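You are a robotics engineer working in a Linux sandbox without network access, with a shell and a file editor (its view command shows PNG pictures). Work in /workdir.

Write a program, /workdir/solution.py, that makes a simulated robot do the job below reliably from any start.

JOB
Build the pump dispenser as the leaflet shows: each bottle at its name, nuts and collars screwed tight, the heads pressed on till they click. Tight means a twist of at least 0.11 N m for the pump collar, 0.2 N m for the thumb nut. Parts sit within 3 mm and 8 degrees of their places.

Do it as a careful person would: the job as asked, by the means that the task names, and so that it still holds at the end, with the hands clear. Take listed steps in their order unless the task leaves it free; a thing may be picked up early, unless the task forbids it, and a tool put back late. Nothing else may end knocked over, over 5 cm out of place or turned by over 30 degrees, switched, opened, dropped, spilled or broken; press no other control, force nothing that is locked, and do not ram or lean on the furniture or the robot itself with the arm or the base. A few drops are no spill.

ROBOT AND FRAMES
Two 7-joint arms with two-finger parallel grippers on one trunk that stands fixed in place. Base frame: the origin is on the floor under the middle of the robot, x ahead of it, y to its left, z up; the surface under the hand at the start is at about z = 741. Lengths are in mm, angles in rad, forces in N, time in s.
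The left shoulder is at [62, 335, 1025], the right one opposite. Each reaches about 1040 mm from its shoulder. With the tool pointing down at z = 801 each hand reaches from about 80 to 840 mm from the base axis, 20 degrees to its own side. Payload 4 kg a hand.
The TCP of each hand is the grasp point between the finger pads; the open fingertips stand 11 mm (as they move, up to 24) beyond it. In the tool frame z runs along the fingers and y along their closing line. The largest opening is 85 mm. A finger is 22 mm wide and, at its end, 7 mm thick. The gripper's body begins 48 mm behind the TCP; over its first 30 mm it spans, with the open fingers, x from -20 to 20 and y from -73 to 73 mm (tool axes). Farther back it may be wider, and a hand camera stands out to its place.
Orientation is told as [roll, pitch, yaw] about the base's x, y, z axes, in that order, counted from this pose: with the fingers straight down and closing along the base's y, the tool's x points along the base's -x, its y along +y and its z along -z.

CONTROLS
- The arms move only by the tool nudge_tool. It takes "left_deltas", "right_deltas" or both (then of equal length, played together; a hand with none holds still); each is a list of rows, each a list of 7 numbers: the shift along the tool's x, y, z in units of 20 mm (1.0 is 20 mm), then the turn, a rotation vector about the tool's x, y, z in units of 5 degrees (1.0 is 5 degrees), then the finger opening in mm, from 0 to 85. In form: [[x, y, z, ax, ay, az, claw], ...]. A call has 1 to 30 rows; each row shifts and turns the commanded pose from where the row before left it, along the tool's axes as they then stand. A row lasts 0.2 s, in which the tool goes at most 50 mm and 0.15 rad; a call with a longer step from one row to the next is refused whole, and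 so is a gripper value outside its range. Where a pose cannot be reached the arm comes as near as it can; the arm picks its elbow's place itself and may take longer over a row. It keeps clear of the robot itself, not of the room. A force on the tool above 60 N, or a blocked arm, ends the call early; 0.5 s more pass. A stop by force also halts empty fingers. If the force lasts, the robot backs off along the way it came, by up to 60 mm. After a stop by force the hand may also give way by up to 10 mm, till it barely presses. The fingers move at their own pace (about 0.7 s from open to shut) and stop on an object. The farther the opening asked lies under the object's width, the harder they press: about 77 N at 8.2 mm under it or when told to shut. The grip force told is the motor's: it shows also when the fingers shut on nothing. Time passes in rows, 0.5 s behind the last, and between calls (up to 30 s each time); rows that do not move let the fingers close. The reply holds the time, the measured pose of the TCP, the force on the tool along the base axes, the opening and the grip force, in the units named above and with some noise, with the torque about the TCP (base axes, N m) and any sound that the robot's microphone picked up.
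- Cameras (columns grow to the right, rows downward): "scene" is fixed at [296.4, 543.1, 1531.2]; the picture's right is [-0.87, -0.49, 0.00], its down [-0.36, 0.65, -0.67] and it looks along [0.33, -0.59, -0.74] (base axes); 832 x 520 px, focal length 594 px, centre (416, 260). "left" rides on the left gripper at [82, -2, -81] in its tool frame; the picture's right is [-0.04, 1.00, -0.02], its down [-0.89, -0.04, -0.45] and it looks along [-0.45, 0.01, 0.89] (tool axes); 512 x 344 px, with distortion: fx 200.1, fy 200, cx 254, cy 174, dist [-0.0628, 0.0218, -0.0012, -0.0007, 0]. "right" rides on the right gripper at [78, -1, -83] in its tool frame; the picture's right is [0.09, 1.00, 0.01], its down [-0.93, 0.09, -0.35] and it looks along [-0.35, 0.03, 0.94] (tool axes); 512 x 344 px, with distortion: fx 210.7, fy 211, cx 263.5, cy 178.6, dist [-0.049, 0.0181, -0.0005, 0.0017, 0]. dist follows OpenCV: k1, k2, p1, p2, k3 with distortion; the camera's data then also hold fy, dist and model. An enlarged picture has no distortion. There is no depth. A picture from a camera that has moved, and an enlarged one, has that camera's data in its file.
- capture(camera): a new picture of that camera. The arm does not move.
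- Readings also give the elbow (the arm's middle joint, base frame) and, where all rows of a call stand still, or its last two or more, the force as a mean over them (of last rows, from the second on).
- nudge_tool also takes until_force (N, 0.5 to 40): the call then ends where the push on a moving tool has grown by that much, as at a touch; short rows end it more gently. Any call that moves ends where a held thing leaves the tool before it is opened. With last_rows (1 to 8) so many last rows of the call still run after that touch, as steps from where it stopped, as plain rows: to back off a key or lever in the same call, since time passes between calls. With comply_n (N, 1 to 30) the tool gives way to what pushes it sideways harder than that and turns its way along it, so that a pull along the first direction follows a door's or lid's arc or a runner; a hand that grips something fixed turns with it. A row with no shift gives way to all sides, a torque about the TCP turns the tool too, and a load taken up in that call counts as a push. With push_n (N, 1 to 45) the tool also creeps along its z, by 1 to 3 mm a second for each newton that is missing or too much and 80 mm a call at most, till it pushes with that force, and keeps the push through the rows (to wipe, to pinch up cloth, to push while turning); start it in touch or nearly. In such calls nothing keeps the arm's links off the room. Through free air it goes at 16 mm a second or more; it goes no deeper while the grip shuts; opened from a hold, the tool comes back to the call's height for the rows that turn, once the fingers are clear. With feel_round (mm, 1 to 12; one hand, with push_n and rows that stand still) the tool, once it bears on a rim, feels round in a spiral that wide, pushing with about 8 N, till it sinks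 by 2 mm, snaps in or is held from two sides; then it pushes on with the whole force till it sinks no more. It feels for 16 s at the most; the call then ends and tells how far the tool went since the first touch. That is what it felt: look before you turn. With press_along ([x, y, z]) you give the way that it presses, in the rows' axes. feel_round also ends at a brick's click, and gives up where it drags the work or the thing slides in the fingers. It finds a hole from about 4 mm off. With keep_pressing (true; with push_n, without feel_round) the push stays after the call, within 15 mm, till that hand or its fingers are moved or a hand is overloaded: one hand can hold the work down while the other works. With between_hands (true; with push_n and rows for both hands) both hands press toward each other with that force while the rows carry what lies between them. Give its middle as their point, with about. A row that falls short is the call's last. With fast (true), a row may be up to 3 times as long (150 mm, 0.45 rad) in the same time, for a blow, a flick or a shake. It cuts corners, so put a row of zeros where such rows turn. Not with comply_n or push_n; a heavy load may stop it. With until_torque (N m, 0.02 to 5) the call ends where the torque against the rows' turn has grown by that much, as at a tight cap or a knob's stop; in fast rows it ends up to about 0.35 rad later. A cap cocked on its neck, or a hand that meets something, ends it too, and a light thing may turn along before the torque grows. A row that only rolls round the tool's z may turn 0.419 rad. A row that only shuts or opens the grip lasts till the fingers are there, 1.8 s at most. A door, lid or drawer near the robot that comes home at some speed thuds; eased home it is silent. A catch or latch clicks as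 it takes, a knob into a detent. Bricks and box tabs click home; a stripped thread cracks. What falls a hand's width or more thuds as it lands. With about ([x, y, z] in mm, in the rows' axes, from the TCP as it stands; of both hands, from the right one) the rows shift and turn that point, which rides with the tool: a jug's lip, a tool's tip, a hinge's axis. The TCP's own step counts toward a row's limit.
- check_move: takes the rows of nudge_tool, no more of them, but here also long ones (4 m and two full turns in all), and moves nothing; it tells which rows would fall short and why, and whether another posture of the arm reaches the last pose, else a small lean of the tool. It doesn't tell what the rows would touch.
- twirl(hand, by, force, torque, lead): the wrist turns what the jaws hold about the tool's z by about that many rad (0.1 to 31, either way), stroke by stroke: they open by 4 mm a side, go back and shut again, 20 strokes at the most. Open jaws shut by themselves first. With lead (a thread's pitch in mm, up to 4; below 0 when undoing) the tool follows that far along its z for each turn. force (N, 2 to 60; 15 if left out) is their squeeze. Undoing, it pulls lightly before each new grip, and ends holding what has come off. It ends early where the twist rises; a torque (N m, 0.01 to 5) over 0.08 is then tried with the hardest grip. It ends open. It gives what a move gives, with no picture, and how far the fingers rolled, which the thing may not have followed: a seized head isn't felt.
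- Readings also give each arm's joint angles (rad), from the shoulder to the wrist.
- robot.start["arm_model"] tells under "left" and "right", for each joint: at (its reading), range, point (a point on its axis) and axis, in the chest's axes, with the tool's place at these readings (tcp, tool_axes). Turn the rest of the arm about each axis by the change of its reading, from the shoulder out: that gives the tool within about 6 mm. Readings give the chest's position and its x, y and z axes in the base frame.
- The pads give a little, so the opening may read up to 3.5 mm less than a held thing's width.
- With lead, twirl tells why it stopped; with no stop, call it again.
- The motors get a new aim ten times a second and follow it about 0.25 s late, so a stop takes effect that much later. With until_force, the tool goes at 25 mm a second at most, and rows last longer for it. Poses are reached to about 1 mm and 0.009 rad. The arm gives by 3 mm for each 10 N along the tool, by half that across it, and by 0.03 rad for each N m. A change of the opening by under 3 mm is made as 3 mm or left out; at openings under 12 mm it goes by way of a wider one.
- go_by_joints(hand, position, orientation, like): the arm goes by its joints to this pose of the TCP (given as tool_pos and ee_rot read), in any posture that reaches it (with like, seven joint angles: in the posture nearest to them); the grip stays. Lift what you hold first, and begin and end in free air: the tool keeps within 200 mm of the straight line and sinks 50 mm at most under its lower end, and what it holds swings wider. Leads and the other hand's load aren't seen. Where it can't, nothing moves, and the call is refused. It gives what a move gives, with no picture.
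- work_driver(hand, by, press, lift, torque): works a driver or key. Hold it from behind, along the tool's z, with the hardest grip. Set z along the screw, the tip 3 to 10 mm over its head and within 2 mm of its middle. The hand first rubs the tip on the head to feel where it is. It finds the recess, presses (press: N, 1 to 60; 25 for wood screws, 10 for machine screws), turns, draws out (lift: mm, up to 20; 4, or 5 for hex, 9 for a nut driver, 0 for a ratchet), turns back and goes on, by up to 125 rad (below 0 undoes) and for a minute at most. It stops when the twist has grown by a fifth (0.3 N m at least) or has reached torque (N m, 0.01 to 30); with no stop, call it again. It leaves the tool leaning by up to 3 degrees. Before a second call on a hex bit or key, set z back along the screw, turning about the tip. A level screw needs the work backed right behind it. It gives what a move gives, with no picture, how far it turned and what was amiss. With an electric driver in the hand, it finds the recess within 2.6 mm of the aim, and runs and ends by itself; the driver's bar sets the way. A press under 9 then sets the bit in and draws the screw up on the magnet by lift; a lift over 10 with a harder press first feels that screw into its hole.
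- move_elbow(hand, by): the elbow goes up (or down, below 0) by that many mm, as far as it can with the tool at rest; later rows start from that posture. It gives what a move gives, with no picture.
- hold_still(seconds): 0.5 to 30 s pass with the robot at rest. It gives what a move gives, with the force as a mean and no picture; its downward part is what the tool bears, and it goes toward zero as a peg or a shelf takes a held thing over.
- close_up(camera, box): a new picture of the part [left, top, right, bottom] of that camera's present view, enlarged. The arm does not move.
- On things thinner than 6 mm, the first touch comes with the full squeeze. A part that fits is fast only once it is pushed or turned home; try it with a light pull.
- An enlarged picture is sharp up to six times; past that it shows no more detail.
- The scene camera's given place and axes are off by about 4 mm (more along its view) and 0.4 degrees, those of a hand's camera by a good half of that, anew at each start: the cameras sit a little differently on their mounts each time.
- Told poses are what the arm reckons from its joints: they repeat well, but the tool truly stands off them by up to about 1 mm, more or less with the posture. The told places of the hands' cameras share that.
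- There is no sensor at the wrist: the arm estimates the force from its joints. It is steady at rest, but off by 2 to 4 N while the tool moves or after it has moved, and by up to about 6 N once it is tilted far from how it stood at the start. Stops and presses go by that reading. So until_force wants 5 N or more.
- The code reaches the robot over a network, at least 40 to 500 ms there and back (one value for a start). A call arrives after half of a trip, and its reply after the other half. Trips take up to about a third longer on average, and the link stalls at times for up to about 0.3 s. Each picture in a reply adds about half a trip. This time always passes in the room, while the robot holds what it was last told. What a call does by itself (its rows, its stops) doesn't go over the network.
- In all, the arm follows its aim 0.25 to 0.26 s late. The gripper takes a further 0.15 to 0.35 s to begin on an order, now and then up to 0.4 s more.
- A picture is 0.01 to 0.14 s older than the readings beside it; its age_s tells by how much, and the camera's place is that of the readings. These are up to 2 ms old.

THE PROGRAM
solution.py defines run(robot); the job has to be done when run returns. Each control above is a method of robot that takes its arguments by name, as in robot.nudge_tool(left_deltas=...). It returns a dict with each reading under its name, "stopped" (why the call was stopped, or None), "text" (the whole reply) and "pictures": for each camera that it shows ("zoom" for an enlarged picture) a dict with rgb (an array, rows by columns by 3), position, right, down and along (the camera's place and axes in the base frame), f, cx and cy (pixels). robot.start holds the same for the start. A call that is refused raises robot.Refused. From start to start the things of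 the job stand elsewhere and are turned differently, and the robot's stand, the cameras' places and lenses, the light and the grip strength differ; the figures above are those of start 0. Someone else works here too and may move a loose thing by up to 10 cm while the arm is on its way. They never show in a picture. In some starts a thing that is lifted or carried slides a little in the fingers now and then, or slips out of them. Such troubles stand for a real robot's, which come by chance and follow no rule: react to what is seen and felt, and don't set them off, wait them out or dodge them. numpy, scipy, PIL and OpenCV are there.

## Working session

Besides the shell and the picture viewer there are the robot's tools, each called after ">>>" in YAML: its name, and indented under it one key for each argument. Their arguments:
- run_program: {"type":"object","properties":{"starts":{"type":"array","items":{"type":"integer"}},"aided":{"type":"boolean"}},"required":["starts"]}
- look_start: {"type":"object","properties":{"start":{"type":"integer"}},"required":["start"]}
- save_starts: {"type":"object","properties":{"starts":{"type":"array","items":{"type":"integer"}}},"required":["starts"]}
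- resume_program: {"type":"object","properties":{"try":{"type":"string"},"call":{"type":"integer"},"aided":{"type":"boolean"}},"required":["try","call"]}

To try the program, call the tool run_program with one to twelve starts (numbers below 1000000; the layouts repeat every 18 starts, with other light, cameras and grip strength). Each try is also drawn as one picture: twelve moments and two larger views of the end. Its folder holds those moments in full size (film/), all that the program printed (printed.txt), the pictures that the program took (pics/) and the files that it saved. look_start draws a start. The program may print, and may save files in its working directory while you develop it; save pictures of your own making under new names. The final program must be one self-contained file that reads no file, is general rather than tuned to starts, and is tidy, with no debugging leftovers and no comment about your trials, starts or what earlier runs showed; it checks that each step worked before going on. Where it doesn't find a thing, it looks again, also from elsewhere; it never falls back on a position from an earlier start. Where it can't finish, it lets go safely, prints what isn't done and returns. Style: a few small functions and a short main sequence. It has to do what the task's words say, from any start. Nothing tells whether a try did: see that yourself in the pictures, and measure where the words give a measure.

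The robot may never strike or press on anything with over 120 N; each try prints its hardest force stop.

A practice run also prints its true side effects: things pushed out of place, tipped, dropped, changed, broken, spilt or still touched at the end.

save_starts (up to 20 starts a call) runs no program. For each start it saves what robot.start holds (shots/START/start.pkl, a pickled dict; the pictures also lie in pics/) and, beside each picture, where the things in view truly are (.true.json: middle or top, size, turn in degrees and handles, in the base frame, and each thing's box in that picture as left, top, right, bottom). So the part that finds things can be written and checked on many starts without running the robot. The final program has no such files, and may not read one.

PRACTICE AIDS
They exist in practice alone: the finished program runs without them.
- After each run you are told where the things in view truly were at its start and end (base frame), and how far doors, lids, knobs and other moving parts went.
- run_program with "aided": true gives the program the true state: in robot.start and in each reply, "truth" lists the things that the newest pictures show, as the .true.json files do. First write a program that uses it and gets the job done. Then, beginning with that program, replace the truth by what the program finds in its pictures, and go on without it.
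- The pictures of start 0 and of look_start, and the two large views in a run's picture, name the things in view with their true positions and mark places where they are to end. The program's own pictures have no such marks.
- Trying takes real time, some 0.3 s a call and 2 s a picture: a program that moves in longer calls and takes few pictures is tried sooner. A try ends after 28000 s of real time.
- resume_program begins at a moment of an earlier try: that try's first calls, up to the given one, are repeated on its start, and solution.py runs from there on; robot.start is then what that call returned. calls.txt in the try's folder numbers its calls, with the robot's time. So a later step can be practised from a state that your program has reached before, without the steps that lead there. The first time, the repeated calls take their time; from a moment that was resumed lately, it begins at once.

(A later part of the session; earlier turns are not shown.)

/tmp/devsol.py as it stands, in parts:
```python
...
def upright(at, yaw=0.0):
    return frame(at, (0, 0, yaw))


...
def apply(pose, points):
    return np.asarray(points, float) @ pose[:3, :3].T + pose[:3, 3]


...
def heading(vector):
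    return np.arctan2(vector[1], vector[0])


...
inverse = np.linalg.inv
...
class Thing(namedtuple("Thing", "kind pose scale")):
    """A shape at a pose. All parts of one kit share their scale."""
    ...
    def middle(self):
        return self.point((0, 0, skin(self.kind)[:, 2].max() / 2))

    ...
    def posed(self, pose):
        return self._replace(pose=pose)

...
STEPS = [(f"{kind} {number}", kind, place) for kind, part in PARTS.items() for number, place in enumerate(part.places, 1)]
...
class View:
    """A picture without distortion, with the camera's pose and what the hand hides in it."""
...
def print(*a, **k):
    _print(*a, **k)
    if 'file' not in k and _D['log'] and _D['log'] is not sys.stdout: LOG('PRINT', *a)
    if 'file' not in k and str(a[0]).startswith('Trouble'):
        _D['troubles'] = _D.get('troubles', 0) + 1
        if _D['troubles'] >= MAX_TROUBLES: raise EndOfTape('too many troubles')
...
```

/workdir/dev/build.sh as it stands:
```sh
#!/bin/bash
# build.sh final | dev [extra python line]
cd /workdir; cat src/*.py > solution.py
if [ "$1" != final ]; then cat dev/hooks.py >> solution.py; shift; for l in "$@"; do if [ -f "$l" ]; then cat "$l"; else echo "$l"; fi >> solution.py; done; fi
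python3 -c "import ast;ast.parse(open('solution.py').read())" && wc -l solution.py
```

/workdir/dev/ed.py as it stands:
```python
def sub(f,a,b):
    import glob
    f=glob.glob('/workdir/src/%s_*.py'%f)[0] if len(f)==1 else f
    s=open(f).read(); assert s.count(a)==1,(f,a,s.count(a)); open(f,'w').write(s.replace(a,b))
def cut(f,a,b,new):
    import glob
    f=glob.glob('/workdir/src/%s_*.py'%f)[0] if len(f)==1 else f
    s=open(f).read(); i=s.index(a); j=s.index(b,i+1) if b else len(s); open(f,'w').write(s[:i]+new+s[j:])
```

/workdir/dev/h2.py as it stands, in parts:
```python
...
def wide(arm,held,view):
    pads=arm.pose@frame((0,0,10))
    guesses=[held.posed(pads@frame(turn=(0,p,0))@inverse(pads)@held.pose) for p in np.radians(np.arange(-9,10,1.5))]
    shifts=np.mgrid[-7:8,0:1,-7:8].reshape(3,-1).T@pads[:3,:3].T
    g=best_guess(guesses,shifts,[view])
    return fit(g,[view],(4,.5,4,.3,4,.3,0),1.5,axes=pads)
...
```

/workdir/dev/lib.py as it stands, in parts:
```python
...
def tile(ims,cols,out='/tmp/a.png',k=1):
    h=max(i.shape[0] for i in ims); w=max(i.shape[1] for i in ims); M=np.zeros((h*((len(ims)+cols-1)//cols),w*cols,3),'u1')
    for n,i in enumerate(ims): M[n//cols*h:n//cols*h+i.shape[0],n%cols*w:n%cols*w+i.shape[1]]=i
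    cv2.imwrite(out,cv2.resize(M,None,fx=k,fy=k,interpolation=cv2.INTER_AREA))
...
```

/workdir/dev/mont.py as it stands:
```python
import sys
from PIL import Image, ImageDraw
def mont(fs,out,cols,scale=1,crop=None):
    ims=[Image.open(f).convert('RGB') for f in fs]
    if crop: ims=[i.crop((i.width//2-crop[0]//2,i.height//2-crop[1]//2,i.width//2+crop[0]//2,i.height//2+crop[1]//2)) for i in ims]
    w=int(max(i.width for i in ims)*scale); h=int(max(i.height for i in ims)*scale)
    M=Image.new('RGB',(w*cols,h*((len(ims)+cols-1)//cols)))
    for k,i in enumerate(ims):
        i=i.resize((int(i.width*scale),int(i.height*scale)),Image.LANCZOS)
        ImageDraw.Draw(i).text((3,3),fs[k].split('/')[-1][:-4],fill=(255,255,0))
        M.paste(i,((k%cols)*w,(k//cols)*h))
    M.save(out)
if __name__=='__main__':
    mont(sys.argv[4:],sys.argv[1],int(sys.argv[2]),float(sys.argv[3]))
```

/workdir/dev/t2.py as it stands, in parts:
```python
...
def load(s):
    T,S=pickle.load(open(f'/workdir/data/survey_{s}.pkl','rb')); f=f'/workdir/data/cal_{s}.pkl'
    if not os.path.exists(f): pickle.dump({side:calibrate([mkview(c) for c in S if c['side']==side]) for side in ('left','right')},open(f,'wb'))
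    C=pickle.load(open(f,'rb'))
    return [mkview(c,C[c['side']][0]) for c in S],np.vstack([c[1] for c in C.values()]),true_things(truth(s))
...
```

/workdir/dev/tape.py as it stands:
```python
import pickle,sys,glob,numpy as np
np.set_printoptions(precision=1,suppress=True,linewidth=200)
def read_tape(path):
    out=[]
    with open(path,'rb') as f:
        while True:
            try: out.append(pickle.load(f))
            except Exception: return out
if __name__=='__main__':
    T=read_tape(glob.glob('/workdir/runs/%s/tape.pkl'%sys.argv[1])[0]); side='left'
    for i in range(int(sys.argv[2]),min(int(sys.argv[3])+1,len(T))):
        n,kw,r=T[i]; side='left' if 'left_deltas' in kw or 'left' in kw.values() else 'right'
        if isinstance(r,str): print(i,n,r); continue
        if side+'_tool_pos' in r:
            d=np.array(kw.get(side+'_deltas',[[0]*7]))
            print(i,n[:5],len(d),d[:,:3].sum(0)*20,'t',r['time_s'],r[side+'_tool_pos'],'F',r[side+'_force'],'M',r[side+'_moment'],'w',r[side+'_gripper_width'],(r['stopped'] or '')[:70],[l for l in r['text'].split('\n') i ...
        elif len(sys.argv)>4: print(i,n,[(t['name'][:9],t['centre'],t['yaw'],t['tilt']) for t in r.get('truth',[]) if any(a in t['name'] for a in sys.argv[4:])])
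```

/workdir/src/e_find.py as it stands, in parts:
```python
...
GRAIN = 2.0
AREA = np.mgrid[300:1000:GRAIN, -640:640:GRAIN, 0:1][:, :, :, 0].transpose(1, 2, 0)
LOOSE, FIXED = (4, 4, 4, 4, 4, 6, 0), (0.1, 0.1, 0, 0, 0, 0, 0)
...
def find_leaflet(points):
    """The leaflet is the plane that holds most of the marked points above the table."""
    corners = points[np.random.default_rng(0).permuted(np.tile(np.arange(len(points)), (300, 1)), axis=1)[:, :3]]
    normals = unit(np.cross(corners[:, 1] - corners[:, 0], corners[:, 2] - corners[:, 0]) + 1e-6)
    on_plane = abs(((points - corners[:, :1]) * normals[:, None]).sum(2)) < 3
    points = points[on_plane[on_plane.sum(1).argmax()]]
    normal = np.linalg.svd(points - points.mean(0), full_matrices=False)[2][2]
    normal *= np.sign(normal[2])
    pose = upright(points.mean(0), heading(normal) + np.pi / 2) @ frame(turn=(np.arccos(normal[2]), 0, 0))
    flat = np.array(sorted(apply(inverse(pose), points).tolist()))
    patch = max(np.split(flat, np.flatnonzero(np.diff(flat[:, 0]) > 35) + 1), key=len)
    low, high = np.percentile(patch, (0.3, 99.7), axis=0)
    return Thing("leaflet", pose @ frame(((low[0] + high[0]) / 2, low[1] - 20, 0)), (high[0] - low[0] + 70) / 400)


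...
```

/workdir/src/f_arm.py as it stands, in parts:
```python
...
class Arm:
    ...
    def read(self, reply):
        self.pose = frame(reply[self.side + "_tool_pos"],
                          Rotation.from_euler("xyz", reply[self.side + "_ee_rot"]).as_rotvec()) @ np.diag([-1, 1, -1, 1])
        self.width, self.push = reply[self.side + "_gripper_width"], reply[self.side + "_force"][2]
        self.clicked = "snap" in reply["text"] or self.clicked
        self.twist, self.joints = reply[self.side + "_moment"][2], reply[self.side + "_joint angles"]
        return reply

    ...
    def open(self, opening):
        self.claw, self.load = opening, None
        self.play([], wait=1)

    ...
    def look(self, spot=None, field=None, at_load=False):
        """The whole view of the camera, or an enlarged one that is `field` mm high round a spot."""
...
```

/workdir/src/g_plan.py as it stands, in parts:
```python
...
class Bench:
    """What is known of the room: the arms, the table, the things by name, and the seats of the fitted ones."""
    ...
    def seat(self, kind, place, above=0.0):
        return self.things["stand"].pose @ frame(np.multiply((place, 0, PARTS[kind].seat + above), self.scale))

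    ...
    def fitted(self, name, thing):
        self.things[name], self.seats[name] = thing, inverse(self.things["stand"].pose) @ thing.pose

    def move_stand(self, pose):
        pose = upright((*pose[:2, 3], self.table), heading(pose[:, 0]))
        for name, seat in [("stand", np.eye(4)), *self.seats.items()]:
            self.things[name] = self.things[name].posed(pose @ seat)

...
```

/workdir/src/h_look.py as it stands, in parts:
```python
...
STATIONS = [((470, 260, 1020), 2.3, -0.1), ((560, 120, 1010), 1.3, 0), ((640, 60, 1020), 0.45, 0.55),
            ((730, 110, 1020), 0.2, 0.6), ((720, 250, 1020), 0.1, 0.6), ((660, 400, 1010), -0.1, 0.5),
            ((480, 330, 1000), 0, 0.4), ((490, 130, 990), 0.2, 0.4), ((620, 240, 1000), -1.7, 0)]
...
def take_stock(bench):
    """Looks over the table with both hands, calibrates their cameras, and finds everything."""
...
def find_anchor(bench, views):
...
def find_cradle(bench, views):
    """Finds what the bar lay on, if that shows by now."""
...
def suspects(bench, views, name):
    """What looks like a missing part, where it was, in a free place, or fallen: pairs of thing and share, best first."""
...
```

View /tmp/a.png

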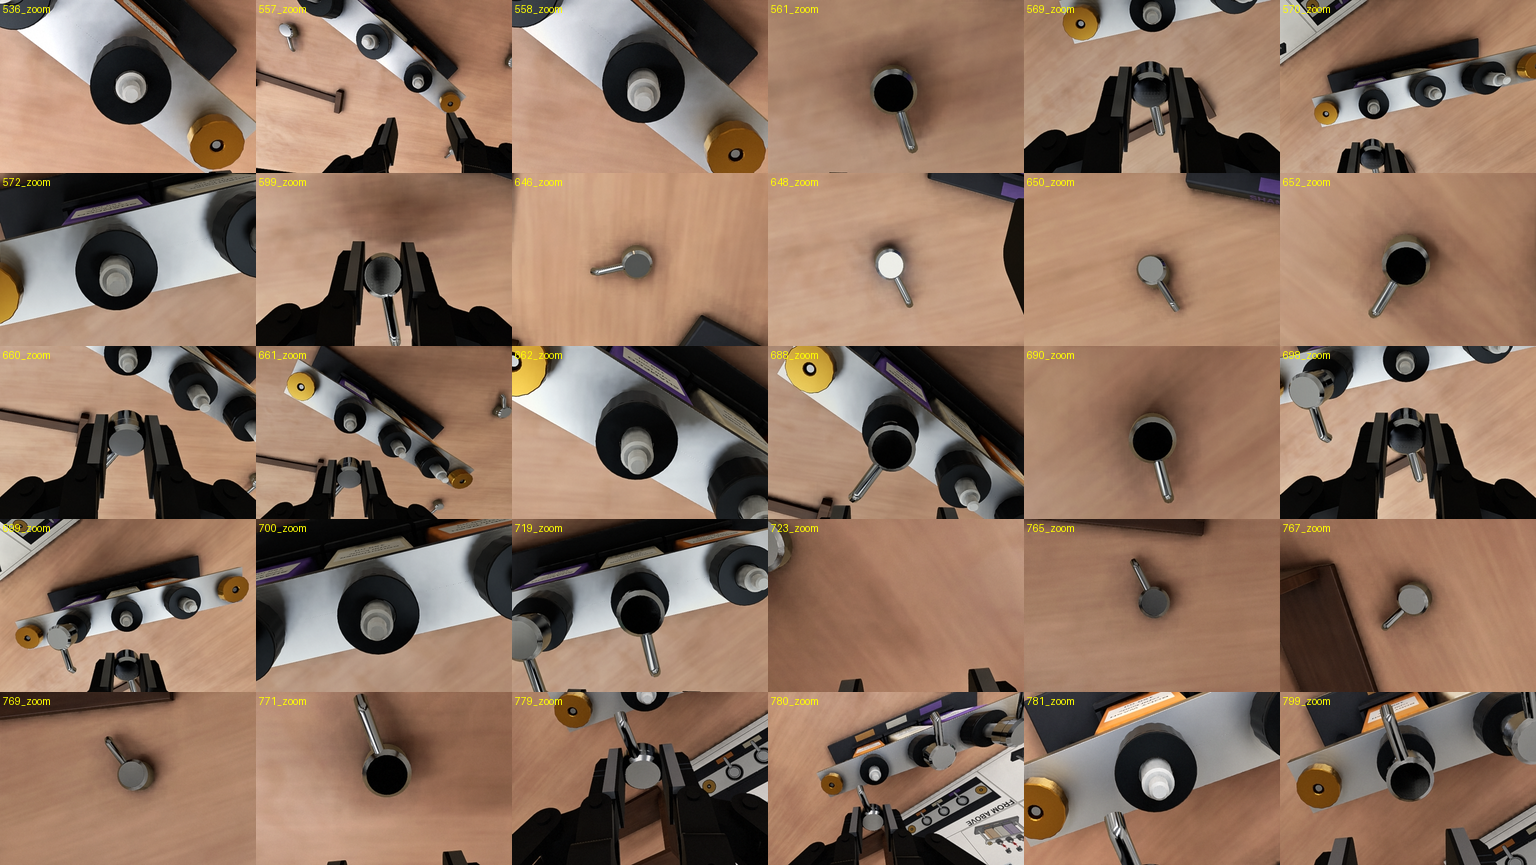

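View /tmp/b.png

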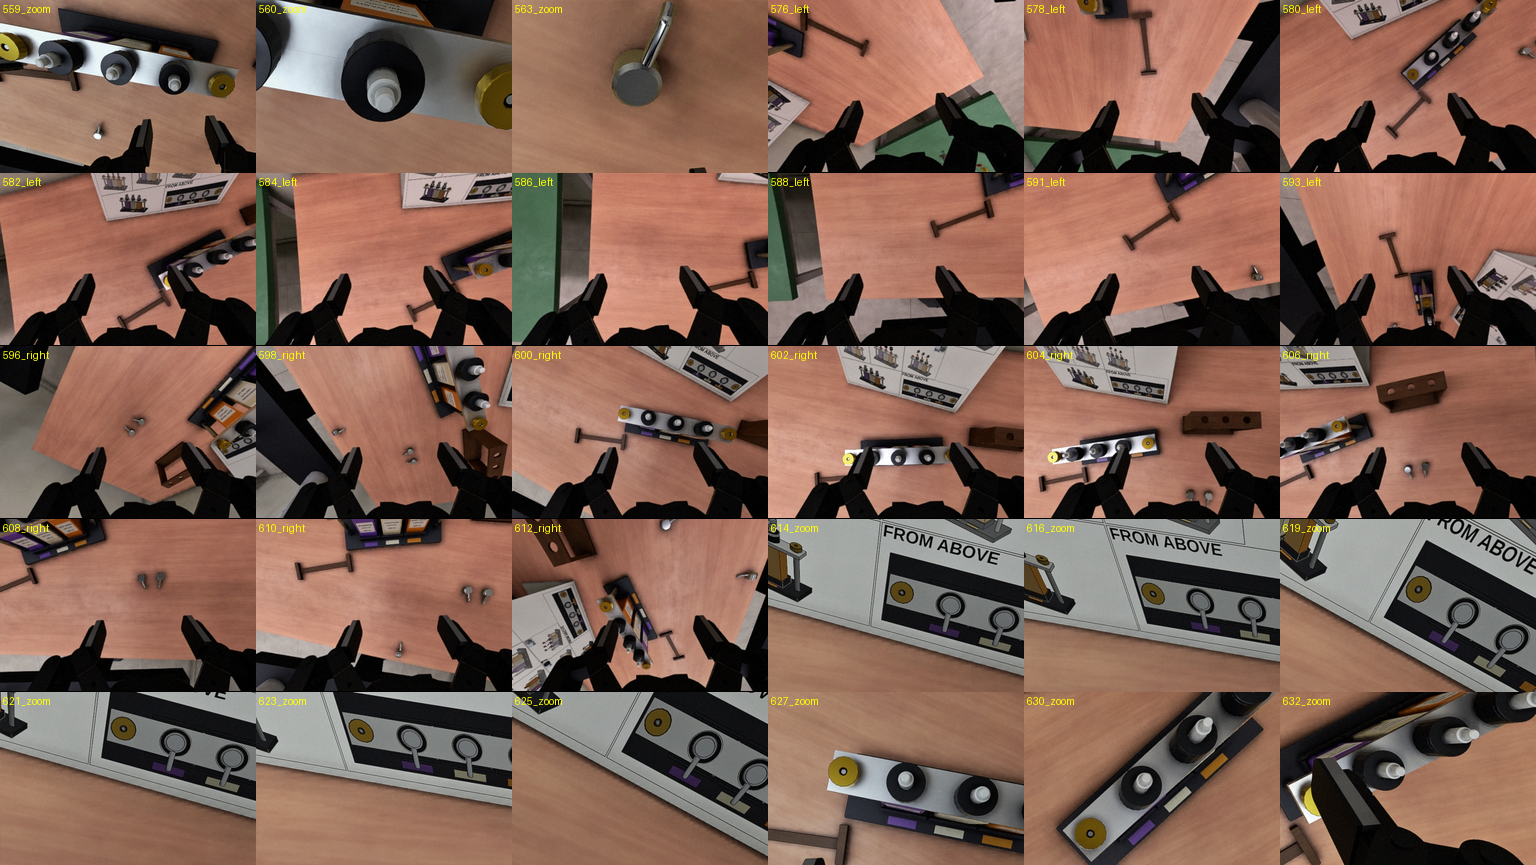

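```bash
cd /workdir && python3 dev/mont.py /tmp/b.png 8 0.36 $(ls runs/044_start1011/pics/*zoom.png | tail -56); for d in $(grep -l "left the tool" runs/*/log.txt); do echo == $d; grep -B3 -A1 "left the tool" $d | grep -v -E "DROP" | cut -c1-190 | head -6; done
```

```text
== runs/029_start1/log.txt
 130  269.4    feel False off [ 0.   0.4 -0.5] push -0.1
 132  272.2    shut 24.5 at [684.3 139.8 769.5] roll -0.7
 134  274.3 INSERT left nut 1 -116
 135  276.7    ! nudge_tool stopped in row 9 (left hand): the held thing left the tool; the commanded pose is now the measured one ['heard: thud']
 135  276.7 PRINT Trouble: the nut is no longer held
== runs/034_start14/log.txt
 510 1424.8 WITHDRAW
 511 1427.8 FIT_PART head 1 head -60
 511 1427.8 SURVEY left
 512 1430.8    ! nudge_tool stopped in row 13 (right hand): the held thing left the tool; the commanded pose is now the measured one ['heard: thud, thud']
 512 1430.8 PRINT Trouble: the head is no longer held
== runs/037_start12/log.txt
 779 2273.0 PICK_UP head 3 left side-15 tilt53
 782 2282.4    see head@[520.3  -0.5 742.4] y96.8 l93.4 moved [ 0.7 -0.5  1.3] 22.8 share 0.46
 784 2286.7    feel False off [ 0.5 -0.8  0.1] push 0.2
 787 2290.9    ! nudge_tool stopped in row 1 (left hand): the held thing left the tool; the commanded pose is now the measured one []
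 787 2290.9 PRINT Trouble: stopped in row 1 (left hand): the held thing left the tool; the commanded pose is now the measured one
 787 2290.9 WITHDRAW
== runs/040_start47/log.txt
 139  296.8    see nut@[571.  294.6 736.6] y0.0 l0.0 moved [ 0.3 -0.4  0. ] 0.0 share 0.92
 141  300.7    feel False off [-0.4  0.2 -0. ] push 2.4
 142  302.5    shut 27.9 at [571.  295.1 762.8] roll -0.0
 144  304.9    ! nudge_tool stopped in row 2 (left hand): the held thing left the tool; the commanded pose is now the measured one []
 144  304.9 PRINT Trouble: the nut is no longer held
```

View /tmp/b.png

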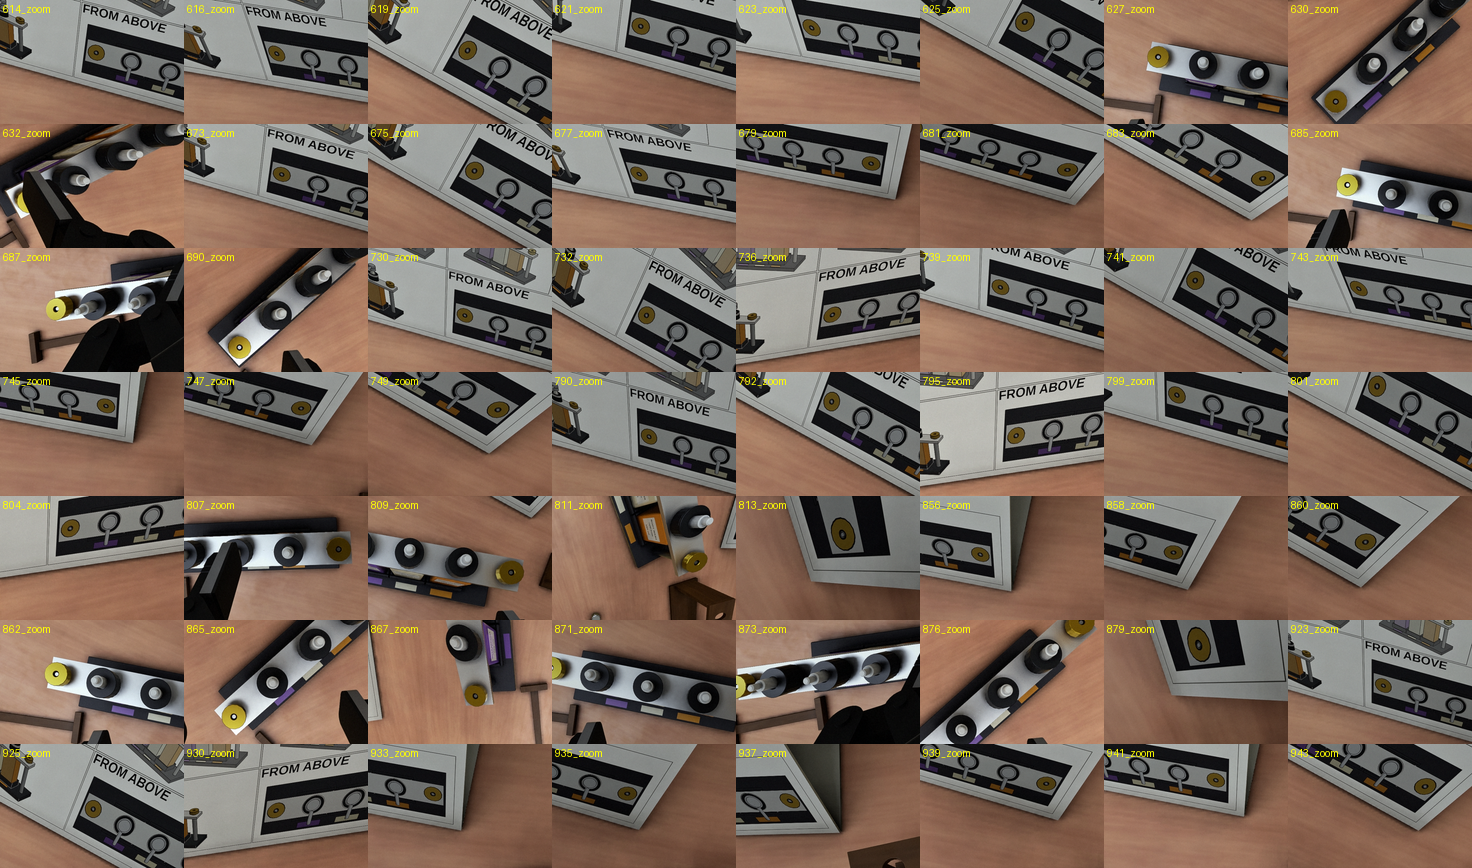

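```bash
cd /workdir && ls runs/044_start1011/pics | head -12; cat runs/044_start1011/pics/$(ls runs/044_start1011/pics | grep json | sed -n 5p) | tr -d ' \n' | cut -c1-500; echo; sed -n 12,60p dev/lib.py; grep -H "TRUTH pump head" runs/*/log.txt | awk '$NF>10' | sed 's/runs\///; s/\/log.txt//' | cut -c1-120; cat dev/x_drop.py
```

```text
000_left.json
000_left.png
000_right.json
000_right.png
000_scene.json
000_scene.png
008_left.json
008_left.png
010_left.json
010_left.png
013_left.json
013_left.png
{"position":[579.1,40.0,1097.1],"right":[-0.988,-0.1548,0.0014],"down":[-0.133,0.8532,0.5042],"along":[-0.0792,0.498,-0.8636],"f":212.7,"cx":252.7,"cy":165.8,"fy":212.4,"dist":[-0.0023,0.0118,0.001,0.0005,0],"model":"radial","age_s":0.087}

    for n,i in enumerate(ims): M[n//cols*h:n//cols*h+i.shape[0],n%cols*w:n%cols*w+i.shape[1]]=i
    cv2.imwrite(out,cv2.resize(M,None,fx=k,fy=k,interpolation=cv2.INTER_AREA))
def mkview(c,e=np.eye(4)):
    v=View(c,e)
    for lo,hi in hand_boxes(c['width'])[:5]:
        m=np.sign(hi-lo)*3; v.hide(apply(c['tool'],list(itertools.product(*zip(lo-m,hi+m)))))
    return v
sys.path.insert(0,'/workdir/dev'); from tr import truth
NAMES={'stand':'stand','bottle':'bottle','bar':'bar','nut':'nut','pump':'dip','collar':'collar','head':'head','rack':'rack'}
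def true_things(T):
    k=[t for t in T if 'stand' in t['name']][0]['size'][0]/270; out=[]
    for t in T:
        kind=[a for a,b in NAMES.items() if b in t['name']][0]
        p=upright([*t['centre'][:2],t['centre'][2]-t['size'][2]/2],np.radians(t['yaw']))
        if kind=='head': p=p@frame((0,12.25*k,0))
        out.append(Thing(kind,p,k))
    return out
from tape import read_tape
class _Bot:
    def __init__(s,tape): s.start=tape[0][2]; s.reply=None
    def close_up(s,**k): return s.reply
    capture=close_up
def looks(folder,want=lambda L:True):
    """yields (L, arm, view) with the current code"""
    tape=read_tape(f'/workdir/runs/{folder}/tape.pkl'); bot=_Bot(tape); arms={s:Arm(bot,s) for s in('left','right')}
    for L in read_tape(f'/workdir/runs/{folder}/looks.pkl'):
        if not want(L): continue
        a=arms[L['side']]; a.mount_error,a.pose,a.width=L['err'],L['pose'],L['width']; a.load=L['load'] and Thing(*L['load']); bot.reply=tape[L['n']][2]
        L['things']={n:Thing(*t) for n,t in L['things'].items()}
        yield L,a,a.look(*L['args'],**L['kw'])
031_start7:  74  191.5 TRUTH pump head [494.0, -66.0, 743.0] yaw 4.0 tilt 85
032_start6: 757 1774.7 TRUTH pump head [516.0, -35.0, 741.0] yaw -6.0 tilt 180
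032_start6:1013 2290.5 TRUTH pump head [628.0, -263.0, 741.0] yaw -127.0 tilt 180
032_start6:1176 2613.8 TRUTH pump head [583.0, -234.0, 741.0] yaw -136.0 tilt 180
032_start6:1192 2642.4 TRUTH pump head [694.0, -210.0, 746.0] yaw 143.0 tilt 12
034_start14: 517 1440.9 TRUTH pump head [684.0, -481.0, 740.0] yaw -93.0 tilt 85
037_start12: 711 2062.9 TRUTH pump head [743.0, -175.0, 739.0] yaw 3.0 tilt 180
037_start12: 790 2294.9 TRUTH pump head [551.0, -58.0, 739.0] yaw -48.0 tilt 180
037_start15: 624 1680.9 TRUTH pump head [626.0, -80.0, 888.0] yaw -106.0 tilt 13
# dev only: let each part fall once on its way, and leave the threads loose
MAX_TROUBLES = 99
DROP = set(PARTS)
_rng = None
_dropped = set()
_insert = insert
def insert(bench, arm, name, place, feel_round):
    if name not in _dropped and (name in DROP or name.split()[0] in DROP): _dropped.add(name); _D['drop'] = arm
    return _insert(bench, arm, name, place, feel_round)
_play = Arm.play
def _play2(s, poses, wait=0, **k):
    if _D.get('drop') is s:
        del _D['drop']; f = min(_rng.uniform(.1, 1.1), 1); n = max(1, int(f * len(poses)))
        _play(s, poses[:n]); LOG('DROP %.2f' % f, _desc(s.held)); load = s.load
        s.load, s.claw = None, width_of(load) + 8; _play(s, [], 3)
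        _play(s, [raised(s.pose, 12), raised(s.pose, 25)]); s.claw = 0; _play(s, [], 1); s.load = load
        raise Trouble('dropped on purpose')
    return _play(s, poses, wait, **k)
Arm.play = _play2
def screw_down(bench, name, place): pass
def _run(robot):
    global _rng
    _rng = np.random.default_rng(int(robot.start['left_tool_pos'][0] * 10))
    bench = Bench(robot); persist(bench, take_stock); persist(bench, draw_stand_near)
    for name, kind, place in STEPS:
        base = PARTS[kind].base
        if base and name.replace(kind, base) not in bench.seats: continue
        for attempt in range(4):
            try:
                if attempt: withdraw(bench)
                fit_part(bench, name, kind, place); LOG('DONE', name); break
            except (Trouble, robot.Refused) as e:
                LOG('Trouble', e)
                if 'not to be seen' in str(e): attempt = 3
            if attempt == 3:
                LOG('GAVE UP', name); withdraw(bench); put_back(bench)
                for n in list(bench.missing): bench.found(n, bench.things[n])
                break
    persist(bench, park)
```

>>> save_starts:
  starts: [1000,1001,1002,1003,1004,1005,1006,1007,1008,1009,1010,1011]

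```text
shots/1000: start.pkl, pics/000_scene.true.json, pics/000_right.true.json, pics/000_left.true.json
shots/1001: start.pkl, pics/000_scene.true.json, pics/000_right.true.json, pics/000_left.true.json
shots/1002: start.pkl, pics/000_scene.true.json, pics/000_right.true.json, pics/000_left.true.json
shots/1003: start.pkl, pics/000_scene.true.json, pics/000_right.true.json, pics/000_left.true.json
shots/1004: start.pkl, pics/000_scene.true.json, pics/000_right.true.json, pics/000_left.true.json
shots/1005: start.pkl, pics/000_scene.true.json, pics/000_right.true.json, pics/000_left.true.json
shots/1006: start.pkl, pics/000_scene.true.json, pics/000_right.true.json, pics/000_left.true.json
shots/1007: start.pkl, pics/000_scene.true.json, pics/000_right.true.json, pics/000_left.true.json
shots/1008: start.pkl, pics/000_scene.true.json, pics/000_right.true.json, pics/000_left.true.json
shots/1009: start.pkl, pics/000_scene.true.json, pics/000_right.true.json, pics/000_left.true.json
shots/1010: start.pkl, pics/000_scene.true.json, pics/000_right.true.json, pics/000_left.true.json
shots/1011: start.pkl, pics/000_scene.true.json, pics/000_right.true.json, pics/000_left.true.json
```

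```bash
cd /workdir && cat >> dev/lib.py <<'E'
import json,os
class PicBot:
    """views of a run from its pics folder (no tape needed)"""
    def __init__(s,folder):
        s.dir=f'/workdir/runs/{folder}'; n=folder.split('start')[1]
        if os.path.exists(s.dir+'/tape.pkl'): s.start=pickle.load(open(s.dir+'/tape.pkl','rb'))[2]
        else: s.start=pickle.load(open(f'/workdir/shots/{n}/start.pkl','rb'))
        s.files=sorted((f for f in glob.glob(s.dir+'/pics/*.png') if '/000_' not in f),key=lambda f:int(f.split('/')[-1].split('_')[0]))
        s.wide=[f for f in s.files if 'zoom' not in f]; s.bench=Bench(s)
    def pic(s,f): return dict(json.load(open(f[:-3]+'json')),rgb=cv2.imread(f)[:,:,::-1].copy())
    def capture(s,camera): return {'pictures':{camera:s.p}}
    def view(s,f,side=None,width=85):
        a=s.bench.arms[(side or f.split('_')[-1][:-4])=='right']; s.p=s.pic(f); a.pose=View(s.p,a).told@inverse(a.mount); a.width=width
        return a.look()
E
cat > dev/lf1.py <<'E'
exec(open('/workdir/dev/lib.py').read())
os.makedirs('/workdir/data/stock',exist_ok=True)
for d in sys.argv[1:]:
    if os.path.exists(f'/workdir/data/stock/{d}.pkl'): continue
    bot=PicBot(d); b=bot.bench; it=iter(bot.wide); got={}
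    survey=lambda bench,arm:[bot.view(next(it)) for _ in STATIONS]
    _fl=globals().setdefault('_fl0',find_leaflet)
    def find_leaflet(p,*a): got['marks']=p; return _fl(p,*a)
    try: take_stock(b)
    except Trouble as e: print(d,e); continue
    pickle.dump(dict(marks=got['marks'],things={n:tuple(t) for n,t in b.things.items()},table=b.table,scale=b.scale,err=[a.mount_error for a in b.arms],missing=b.missing),open(f'/workdir/data/stock/{d}.pkl','wb'))
    l=b.things['leaflet']; print(d,'layout',int(d.split('start')[1])%18,(l.at-(0,0,b.table)).round(),'yaw %.0f lean %.0f width %.0f'%(np.degrees(l.yaw),np.degrees(l.lean),l.scale*400-70),len(got['marks']),'k %.2f'%b.scale,b.missing or '',flush=True)
E
(python3 dev/lf1.py $(ls runs | grep -E '^044') $(ls runs | grep -E '^039') > /tmp/l1.txt 2>&1 & python3 dev/lf1.py $(ls runs | grep -E '^04[023]') > /tmp/l2.txt 2>&1; wait); cat /tmp/l1.txt /tmp/l2.txt | sort -k3 -n
```

```text
                      ^^^^^^^^^^^^^^^^^^^^^
                      ^^^^^^^^^^^^^^^^^^^^^
           ~~~~~~~~~^^^^^^^^^^^^^^^^^^^^^^^^^^^^^^^^^^^^^^^^^^^^^^^^^^^^^^^^^^^^^^^^^
           ~~~~~~~~~^^^^^^^^^^^^^^^^^^^^^^^^^^^^^^^^^^^^^^^^^^^^^^^^^^^^^^^^^^^^^^^^^
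         ~~~~~~~~~~^^^
         ~~~~~~~~~~^^^
    arm.unfold()
    arm.unfold()
    reply = self.read(self.robot.nudge_tool(**{self.side + "_deltas": rows[first:first + 30]}, **stops))
    reply = self.read(self.robot.nudge_tool(**{self.side + "_deltas": rows[first:first + 30]}, **stops))
    return self.play(glide(self.pose, goal, step, self.winding(goal)), wait, **stops)
    return self.play(glide(self.pose, goal, step, self.winding(goal)), wait, **stops)
    self.move(self.home, 35)
    self.move(self.home, 35)
    try: take_stock(b)
    try: take_stock(b)
    ~~~~~~~~~^^^^^^^^^^^^^^^
    ~~~~~~~~~^^^^^^^^^^^^^^^
    ~~~~~~~~~~^^
    ~~~~~~~~~~^^
  File "/workdir/dev/lf1.py", line 9, in <module>
  File "/workdir/dev/lf1.py", line 9, in <module>
  File "/workdir/src/f_arm.py", line 116, in unfold
  File "/workdir/src/f_arm.py", line 116, in unfold
  File "/workdir/src/f_arm.py", line 87, in play
  File "/workdir/src/f_arm.py", line 87, in play
  File "/workdir/src/f_arm.py", line 97, in move
  File "/workdir/src/f_arm.py", line 97, in move
  File "/workdir/src/h_look.py", line 53, in take_stock
  File "/workdir/src/h_look.py", line 53, in take_stock
AttributeError: 'PicBot' object has no attribute 'nudge_tool'
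AttributeError: 'PicBot' object has no attribute 'nudge_tool'
Traceback (most recent call last):
Traceback (most recent call last):
```

```bash
cd /workdir && sed -i '2i Arm.unfold=lambda s:None' dev/lf1.py
(python3 dev/lf1.py $(ls runs | grep -E '^044') $(ls runs | grep -E '^039') > /tmp/l1.txt 2>&1 & python3 dev/lf1.py $(ls runs | grep -E '^04[023]') > /tmp/l2.txt 2>&1; wait); cat /tmp/l1.txt /tmp/l2.txt | sort -k3 -n | cut -c10-
```

```text
Still running in the background as job /tmp/bash_jobs.1000/19d43b5c391b (pid 11438).
```

```bash
cd /workdir && cat /tmp/l1.txt /tmp/l2.txt | sort -k3 -n | cut -c10-
```

```text
54 layout 0 [856.  -5.   1.] yaw -89 lean 60 width 413 759 k 1.04 
1008 layout 0 [857. -11.   1.] yaw -89 lean 60 width 432 879 k 1.04 
55 layout 1 [ 859. -106.   -3.] yaw -85 lean 60 width 374 911 k 0.93 
1009 layout 1 [ 862. -105.    2.] yaw -85 lean 60 width 377 902 k 0.92 
56 layout 2 [798. -21.   5.] yaw -99 lean 60 width 409 725 k 1.07 
56 layout 2 [799. -22.   8.] yaw -99 lean 60 width 409 690 k 1.07 
74 layout 2 [800. -23.   6.] yaw -99 lean 60 width 410 828 k 1.07 
1010 layout 2 [800. -15.   4.] yaw -99 lean 60 width 395 714 k 1.07 
57 layout 3 [875. -15.   3.] yaw -99 lean 60 width 386 869 k 1.06 
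1011 layout 3 [890.  89.   3.] yaw -99 lean 60 width 170 662 k 1.06 
58 layout 4 [820. -23.   3.] yaw -88 lean 60 width 364 636 k 1.06 
59 layout 5 [ 865. -149.   -0.] yaw -99 lean 60 width 363 984 k 1.02 
42 layout 6 [852. -18.   2.] yaw -97 lean 60 width 418 1037 k 1.07 
43 layout 7 [856. -49.  -0.] yaw -92 lean 59 width 415 919 k 0.96 
44 layout 8 [857.  13.   2.] yaw -91 lean 60 width 370 572 k 0.96 
45 layout 9 [ 824. -101.   -0.] yaw -91 lean 60 width 391 767 k 1.03 
46 layout 10 [841. -46.   4.] yaw -97 lean 60 width 392 674 k 0.94 
1000 layout 10 [840. -51.   3.] yaw -97 lean 60 width 404 942 k 0.94 
47 layout 11 [825. 109.   2.] yaw -75 lean 60 width 352 739 k 1.06 
1001 layout 11 [823. 117.   1.] yaw -75 lean 60 width 356 1351 k 1.06 
30 layout 12 [825. 154.   5.] yaw -92 lean 60 width 405 1013 k 0.98 
1002 layout 12 [824. 139.   4.] yaw -92 lean 60 width 353 741 k 0.98 
49 layout 13 [792.  65.   1.] yaw -91 lean 61 width 356 642 k 0.96 
1003 layout 13 [790.  66.   0.] yaw -91 lean 60 width 366 728 k 0.96 
50 layout 14 [ 855. -130.   -0.] yaw -105 lean 60 width 384 906 k 0.94 
1004 layout 14 [ 856. -135.    3.] yaw -105 lean 60 width 366 731 k 0.94 
33 layout 15 [887. -73.   2.] yaw -103 lean 60 width 369 886 k 0.93 
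1005 layout 15 [887. -70.  -1.] yaw -103 lean 60 width 360 774 k 0.93 
52 layout 16 [851. -64.   1.] yaw -99 lean 60 width 390 1035 k 1.05 
1006 layout 16 [850. -70.  -1.] yaw -99 lean 60 width 386 862 k 1.05 
53 layout 17 [808. 226.  -2.] yaw -90 lean 60 width 358 767 k 0.93 
1007 layout 17 [813. 224.   4.] yaw -90 lean 60 width 359 542 k 0.93 
```

```bash
cd /workdir && python3 dev/lf1.py 034_start14 034_start17; cat > dev/lf2.py <<'E'
exec(open('/workdir/dev/lib.py').read())
ims=[]
for f in sorted(glob.glob('/workdir/data/stock/*.pkl'),key=lambda f:int(f[:-4].split('start')[1])%18):
    D=pickle.load(open(f,'rb')); l=find_leaflet(D['marks']); p=apply(inverse(l.pose),D['marks']); p=p[abs(p[:,2])<3]
    im=np.full((130,250,3),255,'u1'); u=lambda x,y:(int(125+x/3),int(120-y/3))
    for q in p: cv2.circle(im,u(*q[:2]),1,(0,0,0),-1)
    cv2.rectangle(im,u(-200*l.scale,0),u(200*l.scale,300*l.scale),(0,0,255)); cv2.putText(im,f[:-4].split('start')[1],(0,12),0,.4,(255,0,0)); ims.append(im)
tile(ims,6)
E
python3 dev/lf2.py
```

```text
034_start14 layout 14 [ 855. -126.   -0.] yaw -105 lean 60 width 375 877 k 0.94 
034_start17 layout 17 [811. 238.   1.] yaw -91 lean 60 width 389 718 k 0.93 
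```

View /tmp/a.png

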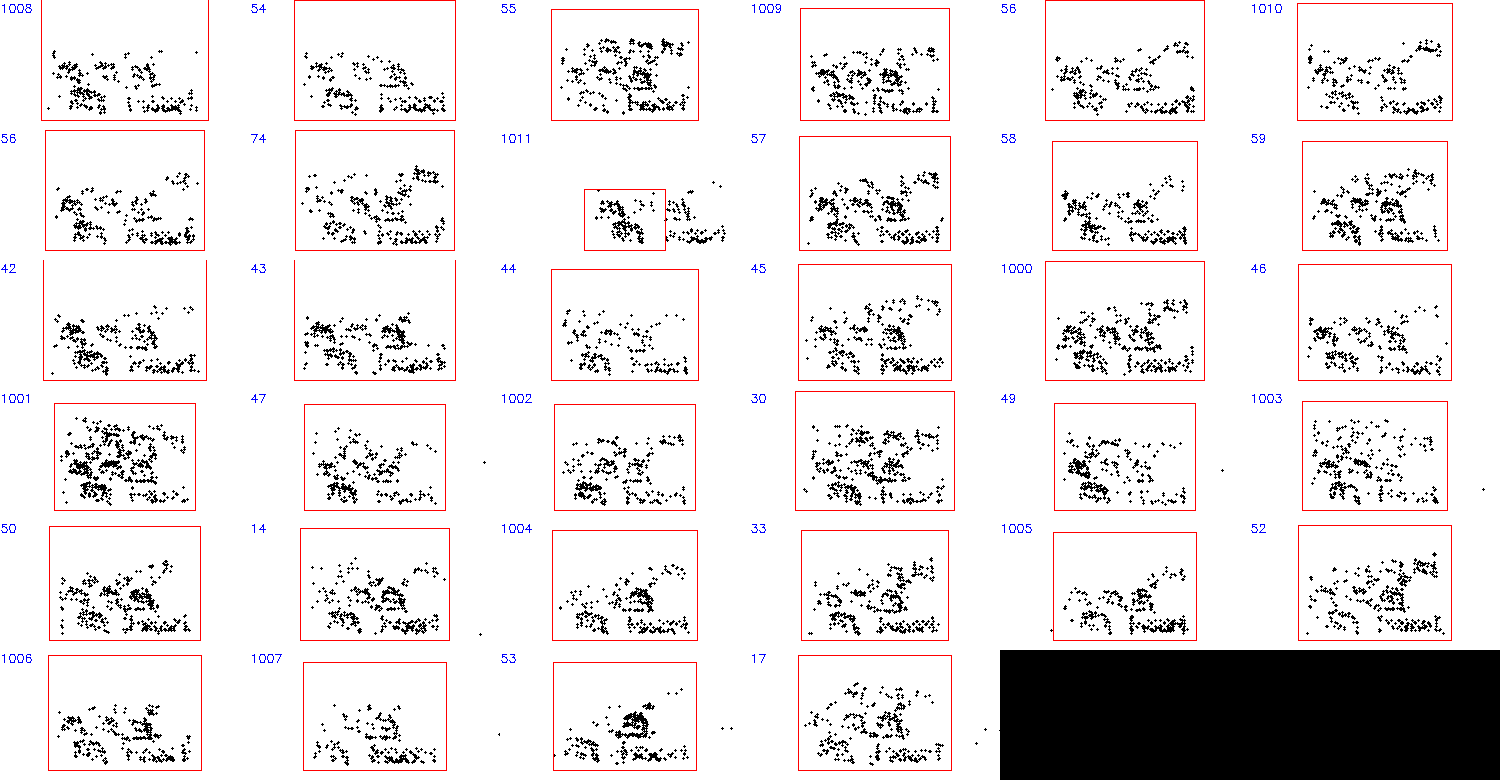

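```bash
cd /workdir && python3 - <<'E'
exec(open('dev/ed.py').read())
sub('e','''    patch = max(np.split(flat, np.flatnonzero(np.diff(flat[:, 0]) > 35) + 1), key=len)
    low, high = np.percentile(patch, (0.3, 99.7), axis=0)
''','''    patches = np.split(flat, np.flatnonzero(np.diff(flat[:, 0]) > 35) + 1)
    low, high = np.percentile(np.vstack([patch for patch in patches if len(patch) > len(flat) / 30]), (0.3, 99.7), 0)
''')
sub('e','np.mgrid[300:1000','np.mgrid[250:1000')
E
cat > dev/s11.py <<'E'
exec(open('/workdir/dev/lib.py').read())
def built(d,at,yaw):
    bot=PicBot(d); b=bot.bench; D=pickle.load(open(f'/workdir/data/stock/{d}.pkl','rb'))
    b.things={n:Thing(*t) for n,t in D['things'].items()}; b.table,b.scale=D['table'],D['scale']; b.things['leaflet']=find_leaflet(D['marks']); b.bar_rest=b.things['bar 1'].at
    for a,e in zip(b.arms,D['err']): a.mount_error=e
    for n,k,p in STEPS[:-3]: b.fitted(n,b.things[n].posed(b.seat(k,p)))
    b.move_stand(upright((*at,0),np.radians(yaw))); b.missing={'head 1'}; return bot,b
def desc(t): return '%s y%.0f l%.0f'%(t.middle.round(),np.degrees(heading(-t.pose[:,1])),np.degrees(t.lean))
if __name__=='__main__':
  bot,b=built('044_start1011',(672,-57),-82)
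  for k in range(1,4):
    views=[bot.view(f) for f in bot.wide[18*k:18*k+18]]; t0=time.time()
    find_anchor(b,views); find_cradle(b,views)
    print([desc(t)+' %.2f'%s for t,s in suspects(b,views,'head 1')],time.time()-t0)
E
python3 dev/s11.py
```

```text
['[628.  28. 738.] y-2 l8 0.27', '[662.   9. 904.] y132 l7 0.13', '[ 685. -104.  913.] y-134 l0 0.09'] 70.18936252593994
['[ 305. -132.  748.] y-30 l97 0.36', '[628.  30. 744.] y14 l0 0.17', '[673.  17. 913.] y-158 l0 0.15', '[ 700. -131.  913.] y-132 l0 0.13', '[676. -49. 913.] y-161 l0 0.12'] 52.864309310913086
['[628.  27. 741.] y1 l5 0.24', '[728. -39. 744.] y-81 l91 0.23', '[729. -43. 761.] y-78 l88 0.19', '[670.  12. 913.] y-144 l0 0.18', '[728. -36. 746.] y100 l90 0.17', '[725. -25. 758.] y101 l88 0.16', '[675. -52. 913.] y144 l0 0.11', '[ 706. -113.  913.] y-149 l180 0.09'] 78.49821710586548
```

```bash
cd /workdir && cp solution.py /tmp/final_044.py && dev/build.sh dev "MAX_TROUBLES=4"
```

```text
1880 solution.py
```

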